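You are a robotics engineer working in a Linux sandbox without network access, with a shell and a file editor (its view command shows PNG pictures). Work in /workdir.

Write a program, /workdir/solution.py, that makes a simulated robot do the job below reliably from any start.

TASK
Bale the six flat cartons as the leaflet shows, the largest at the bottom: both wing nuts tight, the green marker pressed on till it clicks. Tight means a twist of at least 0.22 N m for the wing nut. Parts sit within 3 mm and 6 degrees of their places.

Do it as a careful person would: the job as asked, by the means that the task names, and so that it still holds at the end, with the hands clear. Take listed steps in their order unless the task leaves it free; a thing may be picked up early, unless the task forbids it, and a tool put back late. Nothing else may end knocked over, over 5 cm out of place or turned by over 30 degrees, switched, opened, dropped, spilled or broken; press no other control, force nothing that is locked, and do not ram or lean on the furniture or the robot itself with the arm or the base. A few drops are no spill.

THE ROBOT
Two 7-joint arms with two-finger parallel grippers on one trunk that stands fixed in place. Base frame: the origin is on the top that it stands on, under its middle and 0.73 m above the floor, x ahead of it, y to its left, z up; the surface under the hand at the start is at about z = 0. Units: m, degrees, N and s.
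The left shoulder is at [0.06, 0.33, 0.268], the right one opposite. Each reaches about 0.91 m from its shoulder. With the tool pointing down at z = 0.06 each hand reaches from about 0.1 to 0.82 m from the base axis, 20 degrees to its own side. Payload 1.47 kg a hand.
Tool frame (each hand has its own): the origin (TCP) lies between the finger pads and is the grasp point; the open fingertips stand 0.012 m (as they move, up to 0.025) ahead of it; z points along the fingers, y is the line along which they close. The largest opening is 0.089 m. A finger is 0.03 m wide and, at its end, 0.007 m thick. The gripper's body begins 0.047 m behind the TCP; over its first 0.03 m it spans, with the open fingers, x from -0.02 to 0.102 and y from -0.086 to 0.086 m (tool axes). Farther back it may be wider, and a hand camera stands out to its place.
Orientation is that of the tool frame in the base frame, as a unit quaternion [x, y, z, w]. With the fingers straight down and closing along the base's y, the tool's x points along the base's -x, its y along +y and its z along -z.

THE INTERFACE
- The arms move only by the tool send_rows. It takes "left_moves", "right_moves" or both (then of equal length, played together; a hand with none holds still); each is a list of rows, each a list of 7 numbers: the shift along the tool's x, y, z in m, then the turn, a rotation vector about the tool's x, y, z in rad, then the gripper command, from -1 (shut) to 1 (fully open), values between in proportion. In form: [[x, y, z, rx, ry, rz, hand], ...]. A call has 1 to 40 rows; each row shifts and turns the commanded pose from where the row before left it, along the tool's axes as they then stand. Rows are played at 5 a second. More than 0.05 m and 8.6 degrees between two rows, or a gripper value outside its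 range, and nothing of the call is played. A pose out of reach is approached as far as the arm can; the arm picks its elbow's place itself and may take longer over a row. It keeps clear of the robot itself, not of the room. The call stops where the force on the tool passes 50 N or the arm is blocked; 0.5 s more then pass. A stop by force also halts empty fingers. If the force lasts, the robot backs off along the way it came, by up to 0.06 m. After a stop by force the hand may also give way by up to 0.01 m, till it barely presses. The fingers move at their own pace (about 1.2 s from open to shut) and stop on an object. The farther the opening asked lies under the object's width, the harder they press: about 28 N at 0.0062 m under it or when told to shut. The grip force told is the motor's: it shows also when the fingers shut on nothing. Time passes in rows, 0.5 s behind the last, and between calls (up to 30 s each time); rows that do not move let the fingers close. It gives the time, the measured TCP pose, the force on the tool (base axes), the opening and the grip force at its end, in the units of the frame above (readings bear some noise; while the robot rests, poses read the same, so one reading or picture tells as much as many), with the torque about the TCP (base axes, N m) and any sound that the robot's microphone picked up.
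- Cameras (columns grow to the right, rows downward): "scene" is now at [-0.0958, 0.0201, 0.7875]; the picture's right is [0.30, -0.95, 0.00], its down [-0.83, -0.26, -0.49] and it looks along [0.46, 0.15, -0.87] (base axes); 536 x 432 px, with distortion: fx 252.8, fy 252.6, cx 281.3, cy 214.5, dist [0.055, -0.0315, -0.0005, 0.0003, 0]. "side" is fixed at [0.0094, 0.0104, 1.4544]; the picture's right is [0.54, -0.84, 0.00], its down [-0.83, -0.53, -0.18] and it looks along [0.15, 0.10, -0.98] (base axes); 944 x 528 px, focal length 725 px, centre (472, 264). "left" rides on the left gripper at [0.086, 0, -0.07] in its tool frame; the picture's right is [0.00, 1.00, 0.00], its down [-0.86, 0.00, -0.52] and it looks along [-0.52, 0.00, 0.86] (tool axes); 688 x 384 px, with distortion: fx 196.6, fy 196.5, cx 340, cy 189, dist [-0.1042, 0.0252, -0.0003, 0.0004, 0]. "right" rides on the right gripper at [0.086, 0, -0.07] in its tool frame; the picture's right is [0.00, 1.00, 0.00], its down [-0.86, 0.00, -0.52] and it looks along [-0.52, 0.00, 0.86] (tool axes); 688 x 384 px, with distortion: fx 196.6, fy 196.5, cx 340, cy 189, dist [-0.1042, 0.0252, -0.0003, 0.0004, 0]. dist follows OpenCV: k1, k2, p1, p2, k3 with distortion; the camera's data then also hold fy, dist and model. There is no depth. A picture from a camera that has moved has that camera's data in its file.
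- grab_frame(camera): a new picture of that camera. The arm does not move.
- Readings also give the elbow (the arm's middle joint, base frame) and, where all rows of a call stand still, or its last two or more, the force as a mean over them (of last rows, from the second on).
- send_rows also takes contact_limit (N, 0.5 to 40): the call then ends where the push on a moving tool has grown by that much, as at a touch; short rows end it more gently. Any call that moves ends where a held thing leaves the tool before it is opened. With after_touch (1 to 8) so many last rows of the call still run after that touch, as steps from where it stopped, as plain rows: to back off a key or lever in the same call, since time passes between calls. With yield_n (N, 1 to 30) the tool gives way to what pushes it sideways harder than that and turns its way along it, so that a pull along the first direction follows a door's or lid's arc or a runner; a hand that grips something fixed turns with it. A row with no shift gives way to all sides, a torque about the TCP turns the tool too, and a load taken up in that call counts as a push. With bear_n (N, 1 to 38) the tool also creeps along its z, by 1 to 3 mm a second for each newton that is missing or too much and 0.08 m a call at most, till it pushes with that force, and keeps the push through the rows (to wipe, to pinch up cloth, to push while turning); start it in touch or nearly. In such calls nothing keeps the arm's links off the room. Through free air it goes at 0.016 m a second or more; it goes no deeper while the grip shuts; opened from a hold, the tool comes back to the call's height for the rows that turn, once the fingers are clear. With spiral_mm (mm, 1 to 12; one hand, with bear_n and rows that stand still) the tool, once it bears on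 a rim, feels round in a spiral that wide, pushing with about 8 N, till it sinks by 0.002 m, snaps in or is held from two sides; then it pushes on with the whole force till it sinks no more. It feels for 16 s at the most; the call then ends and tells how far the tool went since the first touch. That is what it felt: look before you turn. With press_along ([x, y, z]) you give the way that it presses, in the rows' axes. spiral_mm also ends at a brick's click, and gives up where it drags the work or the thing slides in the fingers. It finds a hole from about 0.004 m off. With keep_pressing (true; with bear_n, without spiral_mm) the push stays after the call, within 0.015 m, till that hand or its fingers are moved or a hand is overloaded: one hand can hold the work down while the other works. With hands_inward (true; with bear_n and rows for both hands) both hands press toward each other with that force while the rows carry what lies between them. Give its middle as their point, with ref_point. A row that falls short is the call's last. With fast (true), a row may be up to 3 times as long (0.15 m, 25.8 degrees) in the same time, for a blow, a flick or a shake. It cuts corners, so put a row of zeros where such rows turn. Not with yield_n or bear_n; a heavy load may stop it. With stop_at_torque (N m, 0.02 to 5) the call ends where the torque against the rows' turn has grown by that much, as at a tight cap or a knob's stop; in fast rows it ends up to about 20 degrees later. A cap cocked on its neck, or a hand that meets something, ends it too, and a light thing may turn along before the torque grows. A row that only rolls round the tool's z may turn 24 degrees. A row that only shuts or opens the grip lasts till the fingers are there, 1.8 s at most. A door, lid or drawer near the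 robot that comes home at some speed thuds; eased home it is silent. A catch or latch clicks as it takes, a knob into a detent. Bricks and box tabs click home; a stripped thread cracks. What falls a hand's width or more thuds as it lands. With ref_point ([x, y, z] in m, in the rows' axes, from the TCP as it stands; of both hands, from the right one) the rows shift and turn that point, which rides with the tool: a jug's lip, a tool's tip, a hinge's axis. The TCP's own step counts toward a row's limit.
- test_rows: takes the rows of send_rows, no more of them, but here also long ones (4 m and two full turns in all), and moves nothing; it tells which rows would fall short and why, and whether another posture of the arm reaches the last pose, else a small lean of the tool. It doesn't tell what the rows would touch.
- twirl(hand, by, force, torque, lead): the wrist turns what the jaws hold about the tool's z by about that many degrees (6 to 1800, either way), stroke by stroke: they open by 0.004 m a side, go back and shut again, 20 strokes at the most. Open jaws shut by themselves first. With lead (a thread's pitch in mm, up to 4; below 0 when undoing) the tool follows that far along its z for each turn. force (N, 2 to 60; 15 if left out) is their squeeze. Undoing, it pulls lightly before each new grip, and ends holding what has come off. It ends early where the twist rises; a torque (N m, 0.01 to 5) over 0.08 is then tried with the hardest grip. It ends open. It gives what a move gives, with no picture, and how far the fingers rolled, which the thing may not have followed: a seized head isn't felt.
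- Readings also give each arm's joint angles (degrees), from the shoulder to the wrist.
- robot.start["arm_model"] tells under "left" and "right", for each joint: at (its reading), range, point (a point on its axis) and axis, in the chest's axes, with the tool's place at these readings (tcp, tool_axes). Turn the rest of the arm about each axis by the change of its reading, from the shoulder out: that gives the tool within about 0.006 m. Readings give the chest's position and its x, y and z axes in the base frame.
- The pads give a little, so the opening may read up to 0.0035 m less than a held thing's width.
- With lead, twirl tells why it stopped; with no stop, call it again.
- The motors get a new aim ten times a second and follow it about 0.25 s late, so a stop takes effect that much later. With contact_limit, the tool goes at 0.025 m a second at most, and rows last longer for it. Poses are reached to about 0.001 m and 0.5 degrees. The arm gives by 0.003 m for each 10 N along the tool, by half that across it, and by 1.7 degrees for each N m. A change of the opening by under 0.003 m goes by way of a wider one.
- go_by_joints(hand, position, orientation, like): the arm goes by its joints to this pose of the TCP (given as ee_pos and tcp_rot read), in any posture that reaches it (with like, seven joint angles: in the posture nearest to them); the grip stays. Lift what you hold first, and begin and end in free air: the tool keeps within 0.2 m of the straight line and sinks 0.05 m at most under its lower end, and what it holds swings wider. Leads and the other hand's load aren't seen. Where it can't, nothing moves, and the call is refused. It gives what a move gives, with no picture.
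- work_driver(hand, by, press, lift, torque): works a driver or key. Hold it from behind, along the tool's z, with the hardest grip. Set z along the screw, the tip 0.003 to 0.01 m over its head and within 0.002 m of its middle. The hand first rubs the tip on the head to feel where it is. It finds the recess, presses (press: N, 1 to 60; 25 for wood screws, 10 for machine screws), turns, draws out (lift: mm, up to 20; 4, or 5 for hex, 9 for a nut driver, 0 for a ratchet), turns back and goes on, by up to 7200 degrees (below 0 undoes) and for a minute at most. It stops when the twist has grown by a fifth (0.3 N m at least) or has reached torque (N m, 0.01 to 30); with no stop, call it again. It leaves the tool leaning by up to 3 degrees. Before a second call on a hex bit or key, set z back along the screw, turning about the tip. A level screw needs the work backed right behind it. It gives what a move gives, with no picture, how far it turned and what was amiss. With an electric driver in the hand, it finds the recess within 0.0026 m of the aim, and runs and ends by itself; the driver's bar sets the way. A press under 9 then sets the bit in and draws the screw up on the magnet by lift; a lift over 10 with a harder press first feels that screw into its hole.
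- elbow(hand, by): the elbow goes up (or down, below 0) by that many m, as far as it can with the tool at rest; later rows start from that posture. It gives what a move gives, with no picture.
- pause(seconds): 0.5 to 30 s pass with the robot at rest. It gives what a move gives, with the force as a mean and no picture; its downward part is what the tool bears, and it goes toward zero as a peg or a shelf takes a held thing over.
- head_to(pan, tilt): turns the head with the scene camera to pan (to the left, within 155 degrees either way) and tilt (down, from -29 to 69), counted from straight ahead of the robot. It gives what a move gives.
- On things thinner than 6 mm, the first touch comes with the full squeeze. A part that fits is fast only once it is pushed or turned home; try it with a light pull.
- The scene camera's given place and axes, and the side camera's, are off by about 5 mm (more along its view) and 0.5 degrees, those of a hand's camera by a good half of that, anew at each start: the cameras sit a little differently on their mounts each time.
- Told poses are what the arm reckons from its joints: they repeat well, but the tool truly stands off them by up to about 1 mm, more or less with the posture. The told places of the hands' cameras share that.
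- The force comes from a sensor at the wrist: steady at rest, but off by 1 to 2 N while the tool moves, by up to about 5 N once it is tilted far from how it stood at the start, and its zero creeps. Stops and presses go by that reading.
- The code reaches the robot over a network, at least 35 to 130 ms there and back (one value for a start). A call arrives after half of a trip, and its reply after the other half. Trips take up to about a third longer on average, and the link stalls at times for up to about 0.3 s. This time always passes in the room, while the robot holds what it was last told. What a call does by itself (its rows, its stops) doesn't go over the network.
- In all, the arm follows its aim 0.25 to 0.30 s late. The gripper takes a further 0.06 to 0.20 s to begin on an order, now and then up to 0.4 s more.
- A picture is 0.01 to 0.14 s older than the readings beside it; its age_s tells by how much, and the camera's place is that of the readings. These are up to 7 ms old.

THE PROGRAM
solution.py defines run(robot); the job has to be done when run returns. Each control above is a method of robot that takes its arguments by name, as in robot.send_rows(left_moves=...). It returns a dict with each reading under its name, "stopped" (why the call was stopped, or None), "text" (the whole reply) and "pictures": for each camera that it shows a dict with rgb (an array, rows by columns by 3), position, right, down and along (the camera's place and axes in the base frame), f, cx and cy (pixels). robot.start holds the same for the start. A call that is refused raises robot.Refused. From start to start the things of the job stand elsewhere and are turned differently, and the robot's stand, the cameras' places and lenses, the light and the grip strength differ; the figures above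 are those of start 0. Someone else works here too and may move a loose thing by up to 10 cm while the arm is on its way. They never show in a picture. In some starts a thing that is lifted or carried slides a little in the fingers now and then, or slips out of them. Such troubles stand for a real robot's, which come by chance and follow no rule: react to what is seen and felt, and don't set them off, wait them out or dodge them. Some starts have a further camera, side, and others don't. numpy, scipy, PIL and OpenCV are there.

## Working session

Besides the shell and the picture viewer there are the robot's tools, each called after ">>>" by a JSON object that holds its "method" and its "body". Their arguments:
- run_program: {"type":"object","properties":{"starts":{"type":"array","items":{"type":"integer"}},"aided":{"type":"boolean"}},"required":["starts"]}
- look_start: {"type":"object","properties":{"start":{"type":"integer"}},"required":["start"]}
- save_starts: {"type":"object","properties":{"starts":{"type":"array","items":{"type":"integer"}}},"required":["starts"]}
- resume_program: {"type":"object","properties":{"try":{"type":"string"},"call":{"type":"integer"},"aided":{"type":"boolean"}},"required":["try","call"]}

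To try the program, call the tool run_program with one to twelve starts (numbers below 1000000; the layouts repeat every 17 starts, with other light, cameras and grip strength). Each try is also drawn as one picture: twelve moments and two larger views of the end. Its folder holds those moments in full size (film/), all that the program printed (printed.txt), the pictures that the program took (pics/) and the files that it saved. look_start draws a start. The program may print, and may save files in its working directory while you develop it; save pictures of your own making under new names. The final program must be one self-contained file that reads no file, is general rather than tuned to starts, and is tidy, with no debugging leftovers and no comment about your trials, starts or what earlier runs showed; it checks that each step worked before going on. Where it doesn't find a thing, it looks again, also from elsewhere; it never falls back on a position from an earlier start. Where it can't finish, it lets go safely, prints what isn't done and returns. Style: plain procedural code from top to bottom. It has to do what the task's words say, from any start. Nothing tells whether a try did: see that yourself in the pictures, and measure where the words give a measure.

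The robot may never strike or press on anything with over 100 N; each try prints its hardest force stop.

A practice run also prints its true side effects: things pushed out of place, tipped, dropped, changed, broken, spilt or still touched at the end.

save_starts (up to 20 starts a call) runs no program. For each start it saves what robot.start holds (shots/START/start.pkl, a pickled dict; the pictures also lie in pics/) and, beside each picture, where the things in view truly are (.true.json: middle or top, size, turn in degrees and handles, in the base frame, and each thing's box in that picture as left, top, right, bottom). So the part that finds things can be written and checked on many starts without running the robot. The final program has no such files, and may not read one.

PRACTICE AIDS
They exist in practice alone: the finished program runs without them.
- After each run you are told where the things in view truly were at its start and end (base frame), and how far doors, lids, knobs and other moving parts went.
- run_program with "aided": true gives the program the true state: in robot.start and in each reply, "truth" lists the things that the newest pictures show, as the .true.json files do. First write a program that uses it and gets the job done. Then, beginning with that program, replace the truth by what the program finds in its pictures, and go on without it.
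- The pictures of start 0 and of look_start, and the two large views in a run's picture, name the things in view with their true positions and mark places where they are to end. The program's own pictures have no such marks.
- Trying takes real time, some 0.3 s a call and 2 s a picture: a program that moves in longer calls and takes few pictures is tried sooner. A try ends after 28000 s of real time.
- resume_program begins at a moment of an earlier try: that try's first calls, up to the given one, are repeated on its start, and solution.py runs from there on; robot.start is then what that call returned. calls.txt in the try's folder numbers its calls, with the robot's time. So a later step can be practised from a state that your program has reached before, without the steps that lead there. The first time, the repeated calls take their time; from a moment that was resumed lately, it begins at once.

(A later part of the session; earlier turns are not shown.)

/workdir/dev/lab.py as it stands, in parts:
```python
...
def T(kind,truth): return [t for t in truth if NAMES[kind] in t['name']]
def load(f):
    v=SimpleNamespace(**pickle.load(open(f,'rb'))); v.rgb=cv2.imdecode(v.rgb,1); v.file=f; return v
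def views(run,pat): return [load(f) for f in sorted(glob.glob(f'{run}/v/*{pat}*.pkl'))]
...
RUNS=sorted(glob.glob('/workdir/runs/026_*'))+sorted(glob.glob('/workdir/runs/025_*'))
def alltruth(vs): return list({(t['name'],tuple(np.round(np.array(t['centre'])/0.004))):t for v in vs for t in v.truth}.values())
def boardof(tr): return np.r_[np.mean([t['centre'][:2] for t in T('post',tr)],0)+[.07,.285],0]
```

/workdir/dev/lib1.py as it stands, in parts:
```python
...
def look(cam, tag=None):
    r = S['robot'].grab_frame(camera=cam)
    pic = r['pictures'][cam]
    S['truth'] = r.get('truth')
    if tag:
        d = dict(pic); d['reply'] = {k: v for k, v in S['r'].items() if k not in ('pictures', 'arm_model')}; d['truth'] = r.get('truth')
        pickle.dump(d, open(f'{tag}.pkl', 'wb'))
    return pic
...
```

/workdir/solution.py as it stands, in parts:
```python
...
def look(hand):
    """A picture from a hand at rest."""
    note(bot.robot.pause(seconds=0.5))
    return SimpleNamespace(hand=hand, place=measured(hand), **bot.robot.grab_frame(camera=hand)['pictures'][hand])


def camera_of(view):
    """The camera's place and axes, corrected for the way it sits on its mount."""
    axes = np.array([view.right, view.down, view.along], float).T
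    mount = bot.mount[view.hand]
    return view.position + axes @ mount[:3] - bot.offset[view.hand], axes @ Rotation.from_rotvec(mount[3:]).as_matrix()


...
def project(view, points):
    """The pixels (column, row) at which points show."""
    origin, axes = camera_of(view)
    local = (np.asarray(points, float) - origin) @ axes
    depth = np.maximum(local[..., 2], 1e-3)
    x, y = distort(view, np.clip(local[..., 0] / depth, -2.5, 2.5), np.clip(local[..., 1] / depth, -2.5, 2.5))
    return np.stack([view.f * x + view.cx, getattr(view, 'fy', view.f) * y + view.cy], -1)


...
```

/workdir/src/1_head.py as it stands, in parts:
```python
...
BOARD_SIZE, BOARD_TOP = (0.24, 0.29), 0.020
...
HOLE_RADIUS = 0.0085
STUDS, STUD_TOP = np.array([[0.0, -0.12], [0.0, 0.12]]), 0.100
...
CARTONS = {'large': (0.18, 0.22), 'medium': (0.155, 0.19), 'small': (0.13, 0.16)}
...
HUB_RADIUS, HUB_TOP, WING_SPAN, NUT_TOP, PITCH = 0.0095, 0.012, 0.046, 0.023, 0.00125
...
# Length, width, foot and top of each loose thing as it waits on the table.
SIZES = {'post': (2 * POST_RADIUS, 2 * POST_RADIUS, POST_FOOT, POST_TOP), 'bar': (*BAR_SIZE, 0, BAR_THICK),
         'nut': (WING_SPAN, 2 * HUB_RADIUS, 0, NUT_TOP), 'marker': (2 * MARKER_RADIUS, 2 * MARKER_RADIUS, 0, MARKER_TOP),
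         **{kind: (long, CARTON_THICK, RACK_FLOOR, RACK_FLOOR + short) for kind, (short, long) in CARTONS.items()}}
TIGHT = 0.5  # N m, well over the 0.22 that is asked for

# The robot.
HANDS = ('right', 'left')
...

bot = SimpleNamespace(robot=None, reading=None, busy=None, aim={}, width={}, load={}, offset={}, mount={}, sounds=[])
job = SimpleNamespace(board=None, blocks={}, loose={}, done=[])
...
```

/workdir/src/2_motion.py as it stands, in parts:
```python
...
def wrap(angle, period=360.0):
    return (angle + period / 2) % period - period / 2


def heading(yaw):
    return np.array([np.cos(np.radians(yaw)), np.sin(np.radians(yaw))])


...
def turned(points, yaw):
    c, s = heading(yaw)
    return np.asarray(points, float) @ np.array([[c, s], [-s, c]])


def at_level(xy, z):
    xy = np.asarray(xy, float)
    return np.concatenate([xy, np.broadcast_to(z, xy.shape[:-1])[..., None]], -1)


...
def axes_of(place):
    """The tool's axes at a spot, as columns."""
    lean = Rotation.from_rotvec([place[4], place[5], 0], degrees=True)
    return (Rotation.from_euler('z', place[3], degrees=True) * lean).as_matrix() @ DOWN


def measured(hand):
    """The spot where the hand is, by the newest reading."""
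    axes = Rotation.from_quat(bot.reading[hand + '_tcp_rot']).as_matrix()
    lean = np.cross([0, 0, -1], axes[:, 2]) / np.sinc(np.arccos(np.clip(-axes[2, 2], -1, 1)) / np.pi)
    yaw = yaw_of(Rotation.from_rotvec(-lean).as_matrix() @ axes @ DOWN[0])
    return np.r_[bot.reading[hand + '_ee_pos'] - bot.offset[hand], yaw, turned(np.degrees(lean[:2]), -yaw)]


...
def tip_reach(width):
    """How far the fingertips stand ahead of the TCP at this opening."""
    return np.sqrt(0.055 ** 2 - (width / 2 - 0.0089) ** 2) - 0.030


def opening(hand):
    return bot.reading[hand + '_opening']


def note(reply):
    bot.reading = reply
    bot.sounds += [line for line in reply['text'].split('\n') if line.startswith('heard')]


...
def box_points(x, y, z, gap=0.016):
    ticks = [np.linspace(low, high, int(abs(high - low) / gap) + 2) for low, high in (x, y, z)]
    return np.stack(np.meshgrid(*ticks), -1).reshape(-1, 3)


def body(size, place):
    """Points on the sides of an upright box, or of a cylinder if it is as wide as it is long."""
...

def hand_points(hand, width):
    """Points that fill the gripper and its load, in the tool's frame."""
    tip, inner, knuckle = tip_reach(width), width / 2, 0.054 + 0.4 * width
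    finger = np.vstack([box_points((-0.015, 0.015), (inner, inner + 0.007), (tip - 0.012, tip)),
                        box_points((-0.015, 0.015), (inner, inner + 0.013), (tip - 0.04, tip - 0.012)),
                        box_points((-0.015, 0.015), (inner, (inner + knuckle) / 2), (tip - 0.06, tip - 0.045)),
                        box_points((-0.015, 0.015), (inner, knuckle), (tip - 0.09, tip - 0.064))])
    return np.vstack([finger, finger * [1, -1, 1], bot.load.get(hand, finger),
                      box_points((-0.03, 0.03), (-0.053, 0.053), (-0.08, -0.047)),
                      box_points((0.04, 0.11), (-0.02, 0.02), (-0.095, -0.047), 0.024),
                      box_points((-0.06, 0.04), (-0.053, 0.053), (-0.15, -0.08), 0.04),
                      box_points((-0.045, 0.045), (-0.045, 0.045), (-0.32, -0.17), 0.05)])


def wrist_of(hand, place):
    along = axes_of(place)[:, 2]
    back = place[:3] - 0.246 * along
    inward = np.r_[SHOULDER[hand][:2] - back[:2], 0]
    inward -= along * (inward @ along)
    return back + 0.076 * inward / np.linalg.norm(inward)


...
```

View /workdir/pics/m.png

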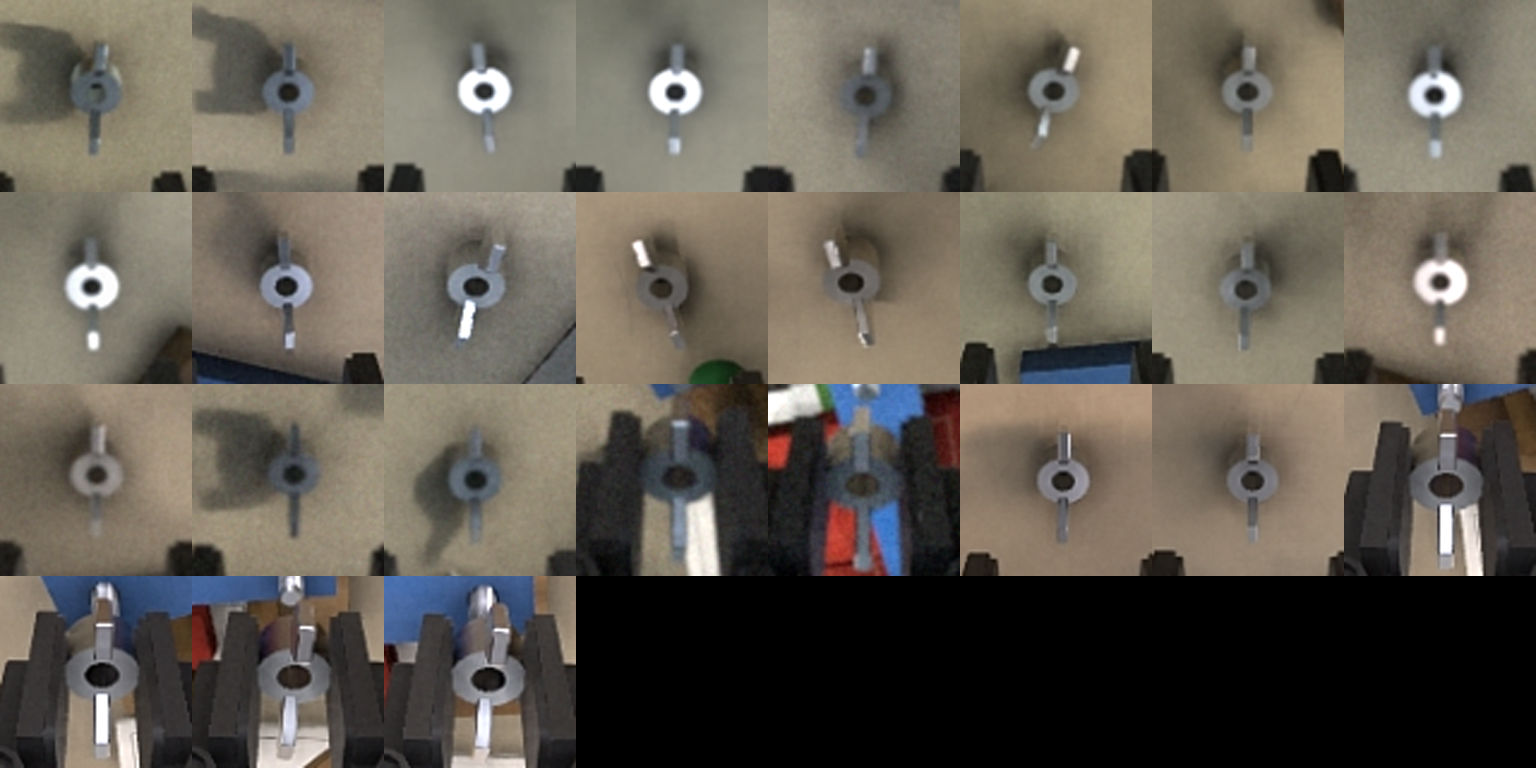

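```bash
cd /workdir && cat > src/3_vision.py <<'EOF'
# ---------------------------------------------------------------- pictures

def look(hand):
    """A picture from a hand at rest."""
    note(bot.robot.pause(seconds=0.5))
    return prepare(SimpleNamespace(hand=hand, place=measured(hand), opening=opening(hand),
                                   **bot.robot.grab_frame(camera=hand)['pictures'][hand]))


def prepare(view):
    """Add to a view its brightness and tint, as logarithms, and the pixels that the gripper leaves free."""
    red, green, blue = np.log(cv2.GaussianBlur(view.rgb.astype(np.float32), (0, 0), 0.8) + 5).transpose(2, 0, 1)
    view.light, view.tint, view.shades = (red + green + blue) / 3, np.dstack([red - green, blue - green]), {}
    view.free = np.pad(np.ones(np.subtract(red.shape, 4), np.float32), 2)
    for part in gripper_parts(view.opening)[:3]:
        pixels = project(view, part @ axes_of(view.place).T + view.place[:3])
        cv2.fillConvexPoly(view.free, cv2.convexHull(pixels.round().astype(np.int32)), 0)
    return view


def camera_of(view):
    """The camera's place and axes, corrected for the way it sits on its mount."""
    axes = np.array([view.right, view.down, view.along], float).T
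    mount = bot.mount[view.hand]
    return view.position + axes @ mount[:3] - bot.offset[view.hand], axes @ Rotation.from_rotvec(mount[3:]).as_matrix()


def slopes(view, points):
    """The rays to points, as a camera without distortion would show them."""
    origin, axes = camera_of(view)
    local = (np.asarray(points, float) - origin) @ axes
    return np.clip(local[..., :2] / np.maximum(local[..., 2:], 1e-3), -2.5, 2.5)


def pixels_of(view, rays):
    x, y = rays[..., 0], rays[..., 1]
    k1, k2, p1, p2, k3 = getattr(view, 'dist', np.zeros(5))
    r2 = x * x + y * y
    gain = 1 + r2 * (k1 + r2 * (k2 + r2 * k3))
    x, y = x * gain + 2 * p1 * x * y + p2 * (r2 + 2 * x * x), y * gain + p1 * (r2 + 2 * y * y) + 2 * p2 * x * y
    return np.stack([view.f * x + view.cx, getattr(view, 'fy', view.f) * y + view.cy], -1)


def project(view, points):
    """The pixels (column, row) at which points show."""
    return pixels_of(view, slopes(view, points))


def sample(image, pixels):
    return ndimage.map_coordinates(image, [pixels[..., 1], pixels[..., 0]], order=1)


def grid(xs, ys):
    return np.stack(np.meshgrid(xs, ys, indexing='ij'), -1)


def balance(views):
    """Learn each camera's colour cast from the strip of bare table in front of the robot."""
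    strip = at_level(grid(np.arange(0.07, 0.145, 0.005), np.arange(-0.24, 0.24, 0.005)).reshape(-1, 2), 0)
    for hand in HANDS:
        tints = []
        for view in views:
            pixels = project(view, strip)
            columns, rows = pixels[sample(view.free, pixels) > 0.99].astype(int).T
            tints += [view.tint[rows, columns]] if view.hand == hand else []
        bot.cast[hand] = np.median(np.vstack(tints), 0)


def shade(view, colour):
    """How much each pixel looks like a colour: about 1 where it does, and about 0 on the table."""
    if colour not in view.shades:
        tint = view.tint - bot.cast[view.hand]
        if colour == 'hole':
            image = -view.light - 1.5 * (tint[..., 1] - tint[..., 0]).clip(0, 0.25)
        elif colour == 'table':
            image = np.exp(-(tint ** 2).sum(-1) / 0.1 ** 2)
        else:
            aim = np.array(TINTS[colour])
            share = tint @ aim / (aim @ aim)
            astray = np.linalg.norm(tint - share.clip(-1, 1.7)[..., None] * aim, axis=-1)
            image = share.clip(-0.5, 1.2) * np.exp(-(astray / (0.07 + 0.3 * np.linalg.norm(aim))) ** 4)
            if colour == 'grey':
                image *= (view.light - np.median(view.light) + 1.1).clip(0, 0.4) / 0.4
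        view.shades[colour] = image.astype(np.float32)
    return view.shades[colour]


# ---------------------------------------------------------------- finding things

def disc(xy, radius, z):
    return at_level(xy[:2] + radius * heading(np.arange(0, 360, 15)).T, z)


def looks(kind, place, lift=0.0):
    """What shows of a thing: convex patches, as (points, colour, weight)."""
    def here(points):
        return at_level(place[:2] + turned(np.array(points)[:, :2], place[2]), np.array(points)[:, 2] + lift)

    if kind == 'hole':
        return [(disc(place, HOLE_RADIUS, BOARD_TOP), 'hole', 1)]
    if kind == 'leaflet':
        return [(here([(0.3 * k * LEAFLET_LEAN, side * LEAFLET_WIDTH / 2, 0.3 * k * LEAFLET_TOP)
                       for k in (0, 1) for side in (1, -1)]), 'grey', 1)]
    if kind == 'nut':
        wings = [here([(end * r, side * 0.002, z) for r, z in ((0.009, 0.014), (0.021, NUT_TOP)) for side in (1, -1)])
                 for end in (1, -1)]
        return [(disc(place, 0.004, HUB_TOP + lift), 'hole', 2), (disc(place, HUB_RADIUS, HUB_TOP + lift), 'grey', 1),
                *[(wing, 'grey', 1) for wing in wings]]
    length, width, foot, top = SIZES[kind]
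    foot = {'post': BOARD_TOP if lift == 0 else foot}.get(kind, max(foot, top - 0.02))
    patches = [(body((length, width, foot + lift, top + lift), place), COLOURS[kind], 1)]
    if kind == 'bar':
        patches += [(disc(place[:2] + end * STUDS[1, 1] * heading(place[2]), 0.005, top + lift), 'blue', -1) for end in (1, -1)]
    return patches


def contrast(views, patches):
    """How well the outlines of patches lie on edges of their colours in the views."""
    total, count = 0.0, 10.0
    for view in views:
        for points, colour, weight in patches:
            hull = cv2.convexHull(slopes(view, points).astype(np.float32))[:, 0]
            hull = np.vstack([hull, hull[:1]])
            along = np.r_[0, np.linalg.norm(np.diff(hull, axis=0), axis=1).cumsum()]
            ticks = np.linspace(0, along[-1], int(np.clip(along[-1] * view.f, 16, 400)))
            rim = pixels_of(view, np.c_[np.interp(ticks, along, hull[:, 0]), np.interp(ticks, along, hull[:, 1])])
            rim, step = (rim[1:] + rim[:-1]) / 2, np.diff(rim, axis=0)
            length = np.linalg.norm(step, axis=1) + 1e-9
            inward = 1.2 * step[:, ::-1] * [-1, 1] / length[:, None]
            inner, outer = sample(shade(view, colour), np.array([rim + inward, rim - inward]))
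            seen = length * (sample(view.free, rim) > 0.99)
            total, count = total + weight * seen @ (inner - outer), count + seen.sum()
    return total / count


def settle(views, kind, place, span, lift=0.0, turn=True):
    """Shift and turn a thing till its outline fits the views best. Returns its place and the contrast there."""
    def score(trial):
        return contrast(views, looks(kind, trial, lift))

    ticks = np.linspace(-span, span, 2 * int(span / 0.002) + 1)
    place = max((place + [x, y, 0] for x in ticks for y in ticks), key=score)
    degrees = {'nut': 4000, 'marker': 0, 'post': 0, 'hole': 0}.get(kind, 400) * turn
    if kind == 'nut' and turn:
        place = max((place + [0, 0, yaw] for yaw in range(-90, 90, 6)), key=score)
    moves = np.array([[1, 0, 0], [0, 1, 0], [1, 1, 0], [1, -1, 0], [0, 0, degrees]][:5 if degrees else 4])
    best = score(place)
    for step in (0.002, 0.001, 0.0005, 0.00025):
        for _ in range(8):
            trials = place + step * np.vstack([moves, -moves])
            scores = [score(trial) for trial in trials]
            if max(scores) <= best:
                break
            place, best = trials[np.argmax(scores)], max(scores)
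    return place, best


def from_above(views, colour, cells, z):
    """A colour's shade on a level, from all the views that show it, the steepest counting most."""
    total, weights = 0.0, 1e-6
    for view in views:
        pixels = project(view, at_level(cells, z))
        aside = np.linalg.norm(cells - view.position[:2], axis=-1) / (view.position[2] - z)
        weight = sample(view.free, pixels) * np.exp(-(aside / 0.6) ** 2)
        total, weights = total + weight * sample(shade(view, colour), pixels), weights + weight
    return (total / weights).astype(np.float32)


def inside(offsets, yaw, size, margin=0.0):
    """Which offsets from a thing's middle lie within its footprint."""
    if size[0] == size[1]:
        return np.linalg.norm(offsets, axis=-1) < size[0] / 2 + margin
    return (np.abs(turned(offsets, -yaw)) < np.array(size[:2]) / 2 + margin).all(-1)


def candidates(views, kind, cells, count):
    """The places where the table looks most as if a thing of this kind were there."""
    size = {'nut': (0.019, 0.019, 0, HUB_TOP), 'leaflet': (0.04, LEAFLET_WIDTH, 0, 0.005)}.get(kind) or SIZES[kind]
    image = from_above(views, COLOURS[kind], cells, size[3])
    ticks = CELL * np.arange(-int(max(size[:2]) / 2 / CELL) - 12, int(max(size[:2]) / 2 / CELL) + 13)
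    yaws = [0] if size[0] == size[1] else np.arange(-90, 90, 3) if kind == 'bar' else np.arange(-21, 22, 1.5)
    scores = []
    for yaw in yaws:
        core, around = inside(grid(ticks, ticks), yaw, size), inside(grid(ticks, ticks), yaw, size, 0.012)
        scores.append(cv2.filter2D(image, -1, core / core.sum() - (around & ~core) / (around & ~core).sum(),
                                   borderType=cv2.BORDER_CONSTANT))
    score, found = np.max(scores, 0), []
    for _ in range(count):
        at = np.unravel_index(score.argmax(), score.shape)
        yaw = yaws[np.argmax([each[at] for each in scores])]
        found.append(np.r_[cells[at] - (0.02 * heading(yaw) if kind == 'leaflet' else 0), yaw])
        score[inside(cells - cells[at], yaw, size, 0.016)] = -1
    return found
EOF
python - <<'EOF'
p='/workdir/src/1_head.py'; s=open(p).read()
s=s.replace("TIGHT = 0.5","""LEAFLET_WIDTH, LEAFLET_LEAN, LEAFLET_DEPTH, LEAFLET_TOP = 0.42, 0.17, 0.193, 0.265
TIGHT = 0.5""")
s=s.replace("SIZES = {'post'","SIZES = {'board': (*BOARD_SIZE, 0, BOARD_TOP), 'post'")
s=s.replace("# The robot.","""# Colours, as log(red / green) and log(blue / green), less those of the table.
TINTS = {'wood': (0.14, -0.14), 'kraft': (0.18, -0.28), 'grey': (-0.06, 0.11), 'yellow': (0.17, -0.75),
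         'green': (-0.58, -0.24), 'blue': (-0.43, 0.53), 'red': (0.7, -0.04)}
COLOURS = {'board': 'wood', 'leaflet': 'grey', 'post': 'yellow', 'bar': 'blue', 'nut': 'grey', 'marker': 'green',
           'large': 'kraft', 'medium': 'grey', 'small': 'red'}
CELL = 0.002

# The robot.""").replace("mount={},","mount={}, cast={},")
open(p,'w').write(s)
p='/workdir/src/2_motion.py'; s=open(p).read()
old=s[s.index("def hand_points"):s.index("def wrist_of")]
s=s.replace(old,'''def gripper_parts(width):
    """Points that fill the two fingers, the body, the camera and the wrist, in the tool's frame."""
    tip, inner, knuckle = tip_reach(width), width / 2, 0.054 + 0.4 * width
    finger = np.vstack([box_points((-0.015, 0.015), (inner, inner + 0.007), (tip - 0.012, tip)),
                        box_points((-0.015, 0.015), (inner, inner + 0.013), (tip - 0.04, tip - 0.012)),
                        box_points((-0.015, 0.015), (inner, (inner + knuckle) / 2), (tip - 0.06, tip - 0.045)),
                        box_points((-0.015, 0.015), (inner, knuckle), (tip - 0.09, tip - 0.064))])
    return [finger, finger * [1, -1, 1], box_points((-0.03, 0.03), (-0.053, 0.053), (-0.08, -0.047)),
            box_points((0.04, 0.11), (-0.02, 0.02), (-0.095, -0.047), 0.024),
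            box_points((-0.06, 0.04), (-0.053, 0.053), (-0.15, -0.08), 0.04),
            box_points((-0.045, 0.045), (-0.045, 0.045), (-0.32, -0.17), 0.05)]


def hand_points(hand, width):
    return np.vstack(gripper_parts(width) + ([bot.load[hand]] if hand in bot.load else []))


''')
open(p,'w').write(s)
p='/workdir/dev/lab.py'; s=open(p).read()
s=s.replace("v.file=f; return v","v.file=f; return prepare(v)")
open(p,'w').write(s)
EOF
cat > dev/t1.py <<'EOF'
exec(open('/workdir/dev/lab.py').read())
cells=grid(np.arange(0.0,0.8,CELL),np.arange(-0.55,0.8,CELL))
def tplace(t,k):
    p=np.array([*t['centre'][:2],t['yaw']])
    if k=='leaflet': p[2]+=90; p[:2]-=0.0965*heading(p[2])
    return p
kinds=sys.argv[1].split(',')
for r in RUNS:
    vs=views(r,'survey')[:5]; rk=views(r,'rack'); tr=alltruth(vs+rk); B=boardof(tr); balance(vs)
    for k in kinds:
        use_=rk if k in CARTONS else vs
        if not use_: continue
        t0=time.time(); ts=[B] if k=='board' else [tplace(t,k) for t in T(k,tr)]
        o=[]
        for c in candidates(use_,k,cells,{'post':5,'nut':8,'marker':4,'large':4,'medium':4,'small':4}.get(k,2)):
            p,s=settle(use_,k,c,0.008)
            d=min([p-t for t in ts],key=lambda d:np.hypot(*d[:2])) if ts else np.ones(3)
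            o.append(f"{s:.2f}"+(f"({d[0]*1000:.0f},{d[1]*1000:.0f},{wrap(d[2],180) if k not in('post','marker') else 0:.0f})" if np.hypot(*d[:2])<0.02 else f"@{p[0]:.2f},{p[1]:.2f}"))
        print(r[-7:],k,' '.join(o),f'{time.time()-t0:.1f}s')
EOF
python dev/t1.py board,leaflet,bar & python dev/t1.py post,marker,nut > /tmp/b.txt; wait; sort -k2,2 -s /tmp/b.txt
```

```text
start17 board 0.49(2,-0,0) 0.20@0.36,0.57 1.0s
start17 leaflet 0.03@0.75,-0.34 0.03@0.76,0.59 1.0s
start17 bar 0.43(1,1,-0) 0.21@0.37,-0.03 1.8s
start18 board 0.42(-3,3,-0) 0.11@0.36,0.49 0.8s
start18 leaflet 0.00@0.76,-0.33 0.01@0.77,0.61 0.7s
start18 bar 0.40(-6,3,-1) 0.20@0.47,-0.12 1.4s
start19 board 0.49(2,3,0) 0.15@0.37,0.49 0.9s
start19 leaflet 0.00@0.76,0.59 0.02@0.78,-0.34 0.8s
start19 bar 0.42(2,3,0) 0.18@0.07,-0.10 1.4s
start20 board 0.31(-1,1,0) 0.22@0.26,0.57 0.9s
start20 leaflet 0.02@0.77,-0.34 0.00@0.75,0.60 0.8s
start20 bar 0.42(-4,3,-0) 0.22@0.39,-0.04 1.6s
start21 board 0.42(1,1,0) 0.14@0.36,0.56 1.2s
start21 leaflet 0.21@0.74,-0.33 -0.00@0.76,0.60 0.9s
start21 bar 0.39(1,1,-0) 0.21@0.50,-0.04 2.3s
start22 board 0.39(3,-1,0) 0.08@0.59,0.41 1.0s
start22 leaflet 0.00@0.77,0.58 0.02@0.77,-0.35 0.8s
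start22 bar 0.35(2,2,0) 0.22@0.43,-0.33 1.9s
start23 board 0.43(1,-5,-0) 0.06@0.35,0.46 0.9s
start23 leaflet 0.01@0.77,0.01 0.01@0.75,-0.21 0.9s
start23 bar 0.37(-2,-4,0) 0.17@0.07,0.06 1.9s
start24 board 0.52(2,-3,0) 0.08@0.37,0.47 0.9s
start24 leaflet 0.01@0.76,0.59 0.15@0.74,-0.34 0.9s
start24 bar 0.44(1,-3,-0) 0.21@0.47,-0.10 1.7s
start25 board 0.46(-4,2,-0) 0.07@0.38,0.48 0.9s
start25 leaflet 0.10@0.74,0.59 -0.00@0.77,-0.34 1.0s
start25 bar 0.38(-5,4,0) 0.19@0.44,-0.08 1.7s
start26 board 0.47(0,-1,0) 0.13@0.37,0.49 0.8s
start26 leaflet 0.01@0.76,0.60 0.18@0.74,-0.35 0.8s
start26 bar 0.40(-1,1,0) 0.20@0.48,-0.09 1.7s
start27 board 0.38(2,3,1) 0.11@0.37,0.49 0.9s
start27 leaflet 0.22@0.74,-0.35 0.01@0.77,0.59 0.9s
start27 bar 0.35(3,5,0) 0.16@0.40,-0.09 1.6s
start28 board 0.54(-1,1,-0) 0.17@0.37,0.39 0.8s
start28 leaflet 0.01@0.78,0.56 0.03@0.76,-0.33 1.0s
start28 bar 0.45(-2,1,0) 0.27@0.45,-0.35 1.9s
start11 board 0.46(1,5,-0) 0.19@0.36,0.57 0.9s
start11 leaflet 0.01@0.76,0.58 0.14@0.74,-0.35 0.9s
start11 bar 0.44(-1,2,0) 0.25@0.45,-0.35 2.0s
_start2 board 0.48(1,-1,0) 0.13@0.60,-0.31 0.8s
_start2 leaflet 0.00@0.76,0.59 0.17@0.74,-0.35 0.8s
_start2 bar 0.41(2,0,-0) 0.18@0.07,-0.10 1.6s
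_start6 board 0.48(2,-3,0) 0.06@0.35,0.46 0.8s
_start6 leaflet 0.01@0.77,0.02 0.01@0.75,-0.19 0.8s
_start6 bar 0.35(1,-2,0) 0.15@0.07,0.06 1.8s
start17 marker 0.62(2,-1,0) 0.21@0.55,-0.56 0.11@0.65,-0.00 0.21@0.45,-0.53 0.6s
start18 marker 0.61(-6,2,0) 0.12@0.66,0.00 0.20@0.37,-0.41 0.25@0.22,-0.48 0.5s
start19 marker 0.51(-1,4,0) 0.11@0.61,-0.02 0.24@0.23,-0.48 0.08@0.65,-0.08 0.6s
start20 marker 0.60(-4,4,0) 0.10@0.59,-0.07 0.19@0.49,-0.56 0.23@0.39,-0.53 0.7s
start21 marker 0.54(0,3,0) 0.10@0.75,-0.06 0.11@0.69,-0.01 0.23@0.56,-0.58 0.7s
start22 marker 0.51(3,-0,0) 0.10@0.66,-0.11 0.20@0.38,-0.41 0.22@0.23,-0.47 0.6s
start23 marker 0.57(-3,-2,0) 0.17@0.56,-0.44 0.16@0.21,-0.55 0.11@0.73,0.19 0.7s
start24 marker 0.64(1,-3,0) 0.13@0.72,-0.04 0.10@0.66,0.01 0.20@0.38,-0.42 0.6s
start25 marker 0.64(-4,3,0) 0.13@0.68,-0.06 0.11@0.64,0.00 0.21@0.38,-0.41 0.6s
start26 marker 0.53(-1,0,0) 0.13@0.70,-0.06 0.12@0.65,0.00 0.21@0.38,-0.42 0.6s
start27 marker 0.51(2,4,0) 0.09@0.60,-0.02 0.21@0.23,-0.47 0.18@0.38,-0.41 0.6s
start28 marker 0.62(-4,1,0) 0.24@0.43,-0.53 0.24@0.22,-0.53 0.21@0.38,-0.46 0.6s
start11 marker 0.52(-0,3,0) 0.23@0.43,-0.53 0.23@0.22,-0.53 0.18@0.38,-0.46 0.6s
_start2 marker 0.56(2,-2,0) 0.12@0.62,-0.03 0.08@0.65,-0.09 0.21@0.38,-0.42 0.6s
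_start6 marker 0.53(-2,1,0) 0.20@0.57,-0.43 0.16@0.45,-0.55 0.13@0.21,-0.55 0.5s
start17 nut 0.16@0.52,-0.53 0.29@0.49,0.31 0.12@0.01,-0.41 0.00@0.62,0.78 0.00@0.80,0.78 0.25@0.49,0.28 0.01@0.79,-0.55 0.11@0.72,-0.54 4.4s
start18 nut 0.36(-6,4,-4) 0.39(-5,3,-1) 0.03@0.57,-0.56 0.01@0.79,-0.55 0.00@0.79,0.79 0.23@0.30,-0.02 0.02@0.61,0.78 0.11@0.79,0.24 3.6s
start19 nut 0.46(-0,4,0) 0.51(0,5,0) 0.20@0.31,-0.02 0.04@0.64,0.79 0.27@0.50,0.26 0.01@0.80,0.80 0.01@0.78,-0.53 0.23@0.50,0.22 4.4s
start20 nut 0.45(-5,3,0) 0.48(-4,5,-1) 0.00@0.78,0.79 0.00@0.80,-0.53 0.07@0.47,-0.54 0.15@0.79,0.17 0.07@0.01,-0.40 0.12@0.63,0.79 4.2s
start21 nut 0.44(-1,2,2) 0.34(-1,1,-1) 0.07@0.78,-0.56 0.00@0.78,0.78 0.34@0.56,0.22 0.12@0.53,-0.53 0.01@0.63,0.78 0.30@0.30,-0.00 4.4s
start22 nut 0.42(3,-1,-1) 0.43(5,-0,1) 0.29@0.50,0.16 0.22@0.32,-0.03 0.00@0.79,-0.54 0.00@0.79,0.78 0.26@0.49,0.13 0.03@0.58,-0.55 4.5s
start23 nut 0.50(-2,-1,-1) 0.53(-3,-3,-2) 0.22@0.31,0.42 0.11@-0.00,-0.42 0.19@0.50,0.49 0.13@0.02,-0.04 0.09@0.02,0.04 0.17@0.52,-0.37 4.4s
start24 nut 0.66(1,-3,1) 0.21@0.32,-0.03 0.21@0.31,0.22 0.00@0.79,0.78 0.01@0.64,0.79 0.12@0.49,0.24 0.23@0.48,0.27 0.39(0,-3,-4) 4.3s
start25 nut 0.60(-4,4,-1) 0.52(-5,3,-1) 0.09@0.58,-0.55 0.00@0.79,-0.54 0.01@0.79,0.80 0.01@0.63,0.79 0.24@0.30,-0.02 0.07@0.02,-0.40 4.5s
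start26 nut 0.45(-1,0,0) 0.54(-1,0,2) 0.24@0.31,-0.02 0.00@0.79,0.78 0.01@0.79,-0.55 0.25@0.51,0.27 0.03@0.64,0.79 0.06@0.75,-0.55 4.0s
start27 nut 0.36(2,5,-1) 0.25(2,6,-2) 0.00@0.80,-0.53 0.00@0.80,0.79 0.17@0.31,-0.03 0.15@0.31,0.23 0.23@0.48,0.26 0.25@0.51,0.22 4.3s
start28 nut 0.52(-3,1,1) 0.53(-4,1,-2) 0.19@0.64,0.79 0.00@0.78,0.78 0.01@0.78,-0.55 0.17@0.10,0.37 0.06@0.57,-0.54 0.22@0.30,-0.07 4.2s
start11 nut 0.52(-1,4,-2) 0.48(-1,3,0) 0.00@0.80,0.80 0.01@0.79,-0.56 0.13@0.78,-0.05 0.09@0.00,-0.41 0.23@0.31,-0.08 0.15@0.11,0.36 4.3s
_start2 nut 0.66(0,-1,-1) 0.76(1,-1,0) 0.21@0.31,-0.04 0.00@0.79,0.79 0.18@0.10,-0.36 0.23@0.31,0.22 0.19@0.50,0.26 0.15@0.63,0.78 3.9s
_start6 nut 0.45(-1,-0,2) 0.05@0.64,0.80 0.36(-1,2,2) 0.16@0.20,0.69 0.25@0.50,0.49 0.07@0.80,0.79 0.20@0.50,0.45 0.25@0.31,0.43 3.8s
start17 post 0.09@0.23,-0.09 0.38(1,1,0) 0.44(0,2,0) 0.43(-1,2,0) 0.44(2,2,0) 0.8s
start18 post 0.49(-7,2,0) 0.48(-7,2,0) 0.48(-6,3,0) 0.39(-6,2,0) 0.10@0.17,0.52 0.7s
start19 post 0.49(-1,3,0) 0.51(0,3,0) 0.47(0,3,0) 0.38(-1,3,0) 0.13@0.16,0.52 0.7s
start20 post 0.06@0.19,-0.09 0.53(-7,6,0) 0.09@0.22,-0.08 0.50(-6,7,0) 0.49(-7,4,0) 0.7s
start21 post 0.38(-1,1,0) 0.11@0.23,-0.09 0.43(-1,1,0) 0.40(-0,1,0) 0.42(0,1,0) 0.8s
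start22 post 0.41(5,0,0) 0.47(4,1,0) 0.46(4,2,0) 0.37(5,-0,0) 0.16@0.16,0.52 0.7s
start23 post 0.45(-3,-2,0) 0.48(-2,-2,0) 0.42(-1,-3,0) 0.35(-2,-3,0) 0.08@0.19,0.65 1.1s
start24 post 0.53(1,-3,0) 0.50(1,-3,0) 0.46(2,-2,0) 0.38(1,-3,0) 0.15@0.15,0.52 0.7s
start25 post 0.57(-6,2,0) 0.48(-6,2,0) 0.51(-5,3,0) 0.41(-6,3,0) 0.13@0.17,0.52 0.7s
start26 post 0.51(-1,-1,0) 0.49(-2,-1,0) 0.46(-1,-0,0) 0.39(-2,-0,0) 0.13@0.16,0.52 0.7s
start27 post 0.39(-1,4,0) 0.42(-0,4,0) 0.38(1,5,0) 0.34(1,5,0) 0.13@0.23,-0.14 0.7s
start28 post 0.57(-4,1,0) 0.53(-5,2,0) 0.45(-3,1,0) 0.37(-4,1,0) 0.10@0.52,0.20 0.7s
start11 post 0.52(-3,2,0) 0.49(-3,2,0) 0.42(-2,3,0) 0.38(-3,2,0) 0.02@0.46,-0.04 0.7s
_start2 post 0.57(-0,-0,0) 0.50(-1,-0,0) 0.52(0,0,0) 0.41(-1,-1,0) 0.13(8,18,0) 0.7s
_start6 post 0.39(-1,1,0) 0.44(-0,1,0) 0.42(1,-1,0) 0.36(-1,-0,0) 0.10@0.50,0.50 0.7s
```

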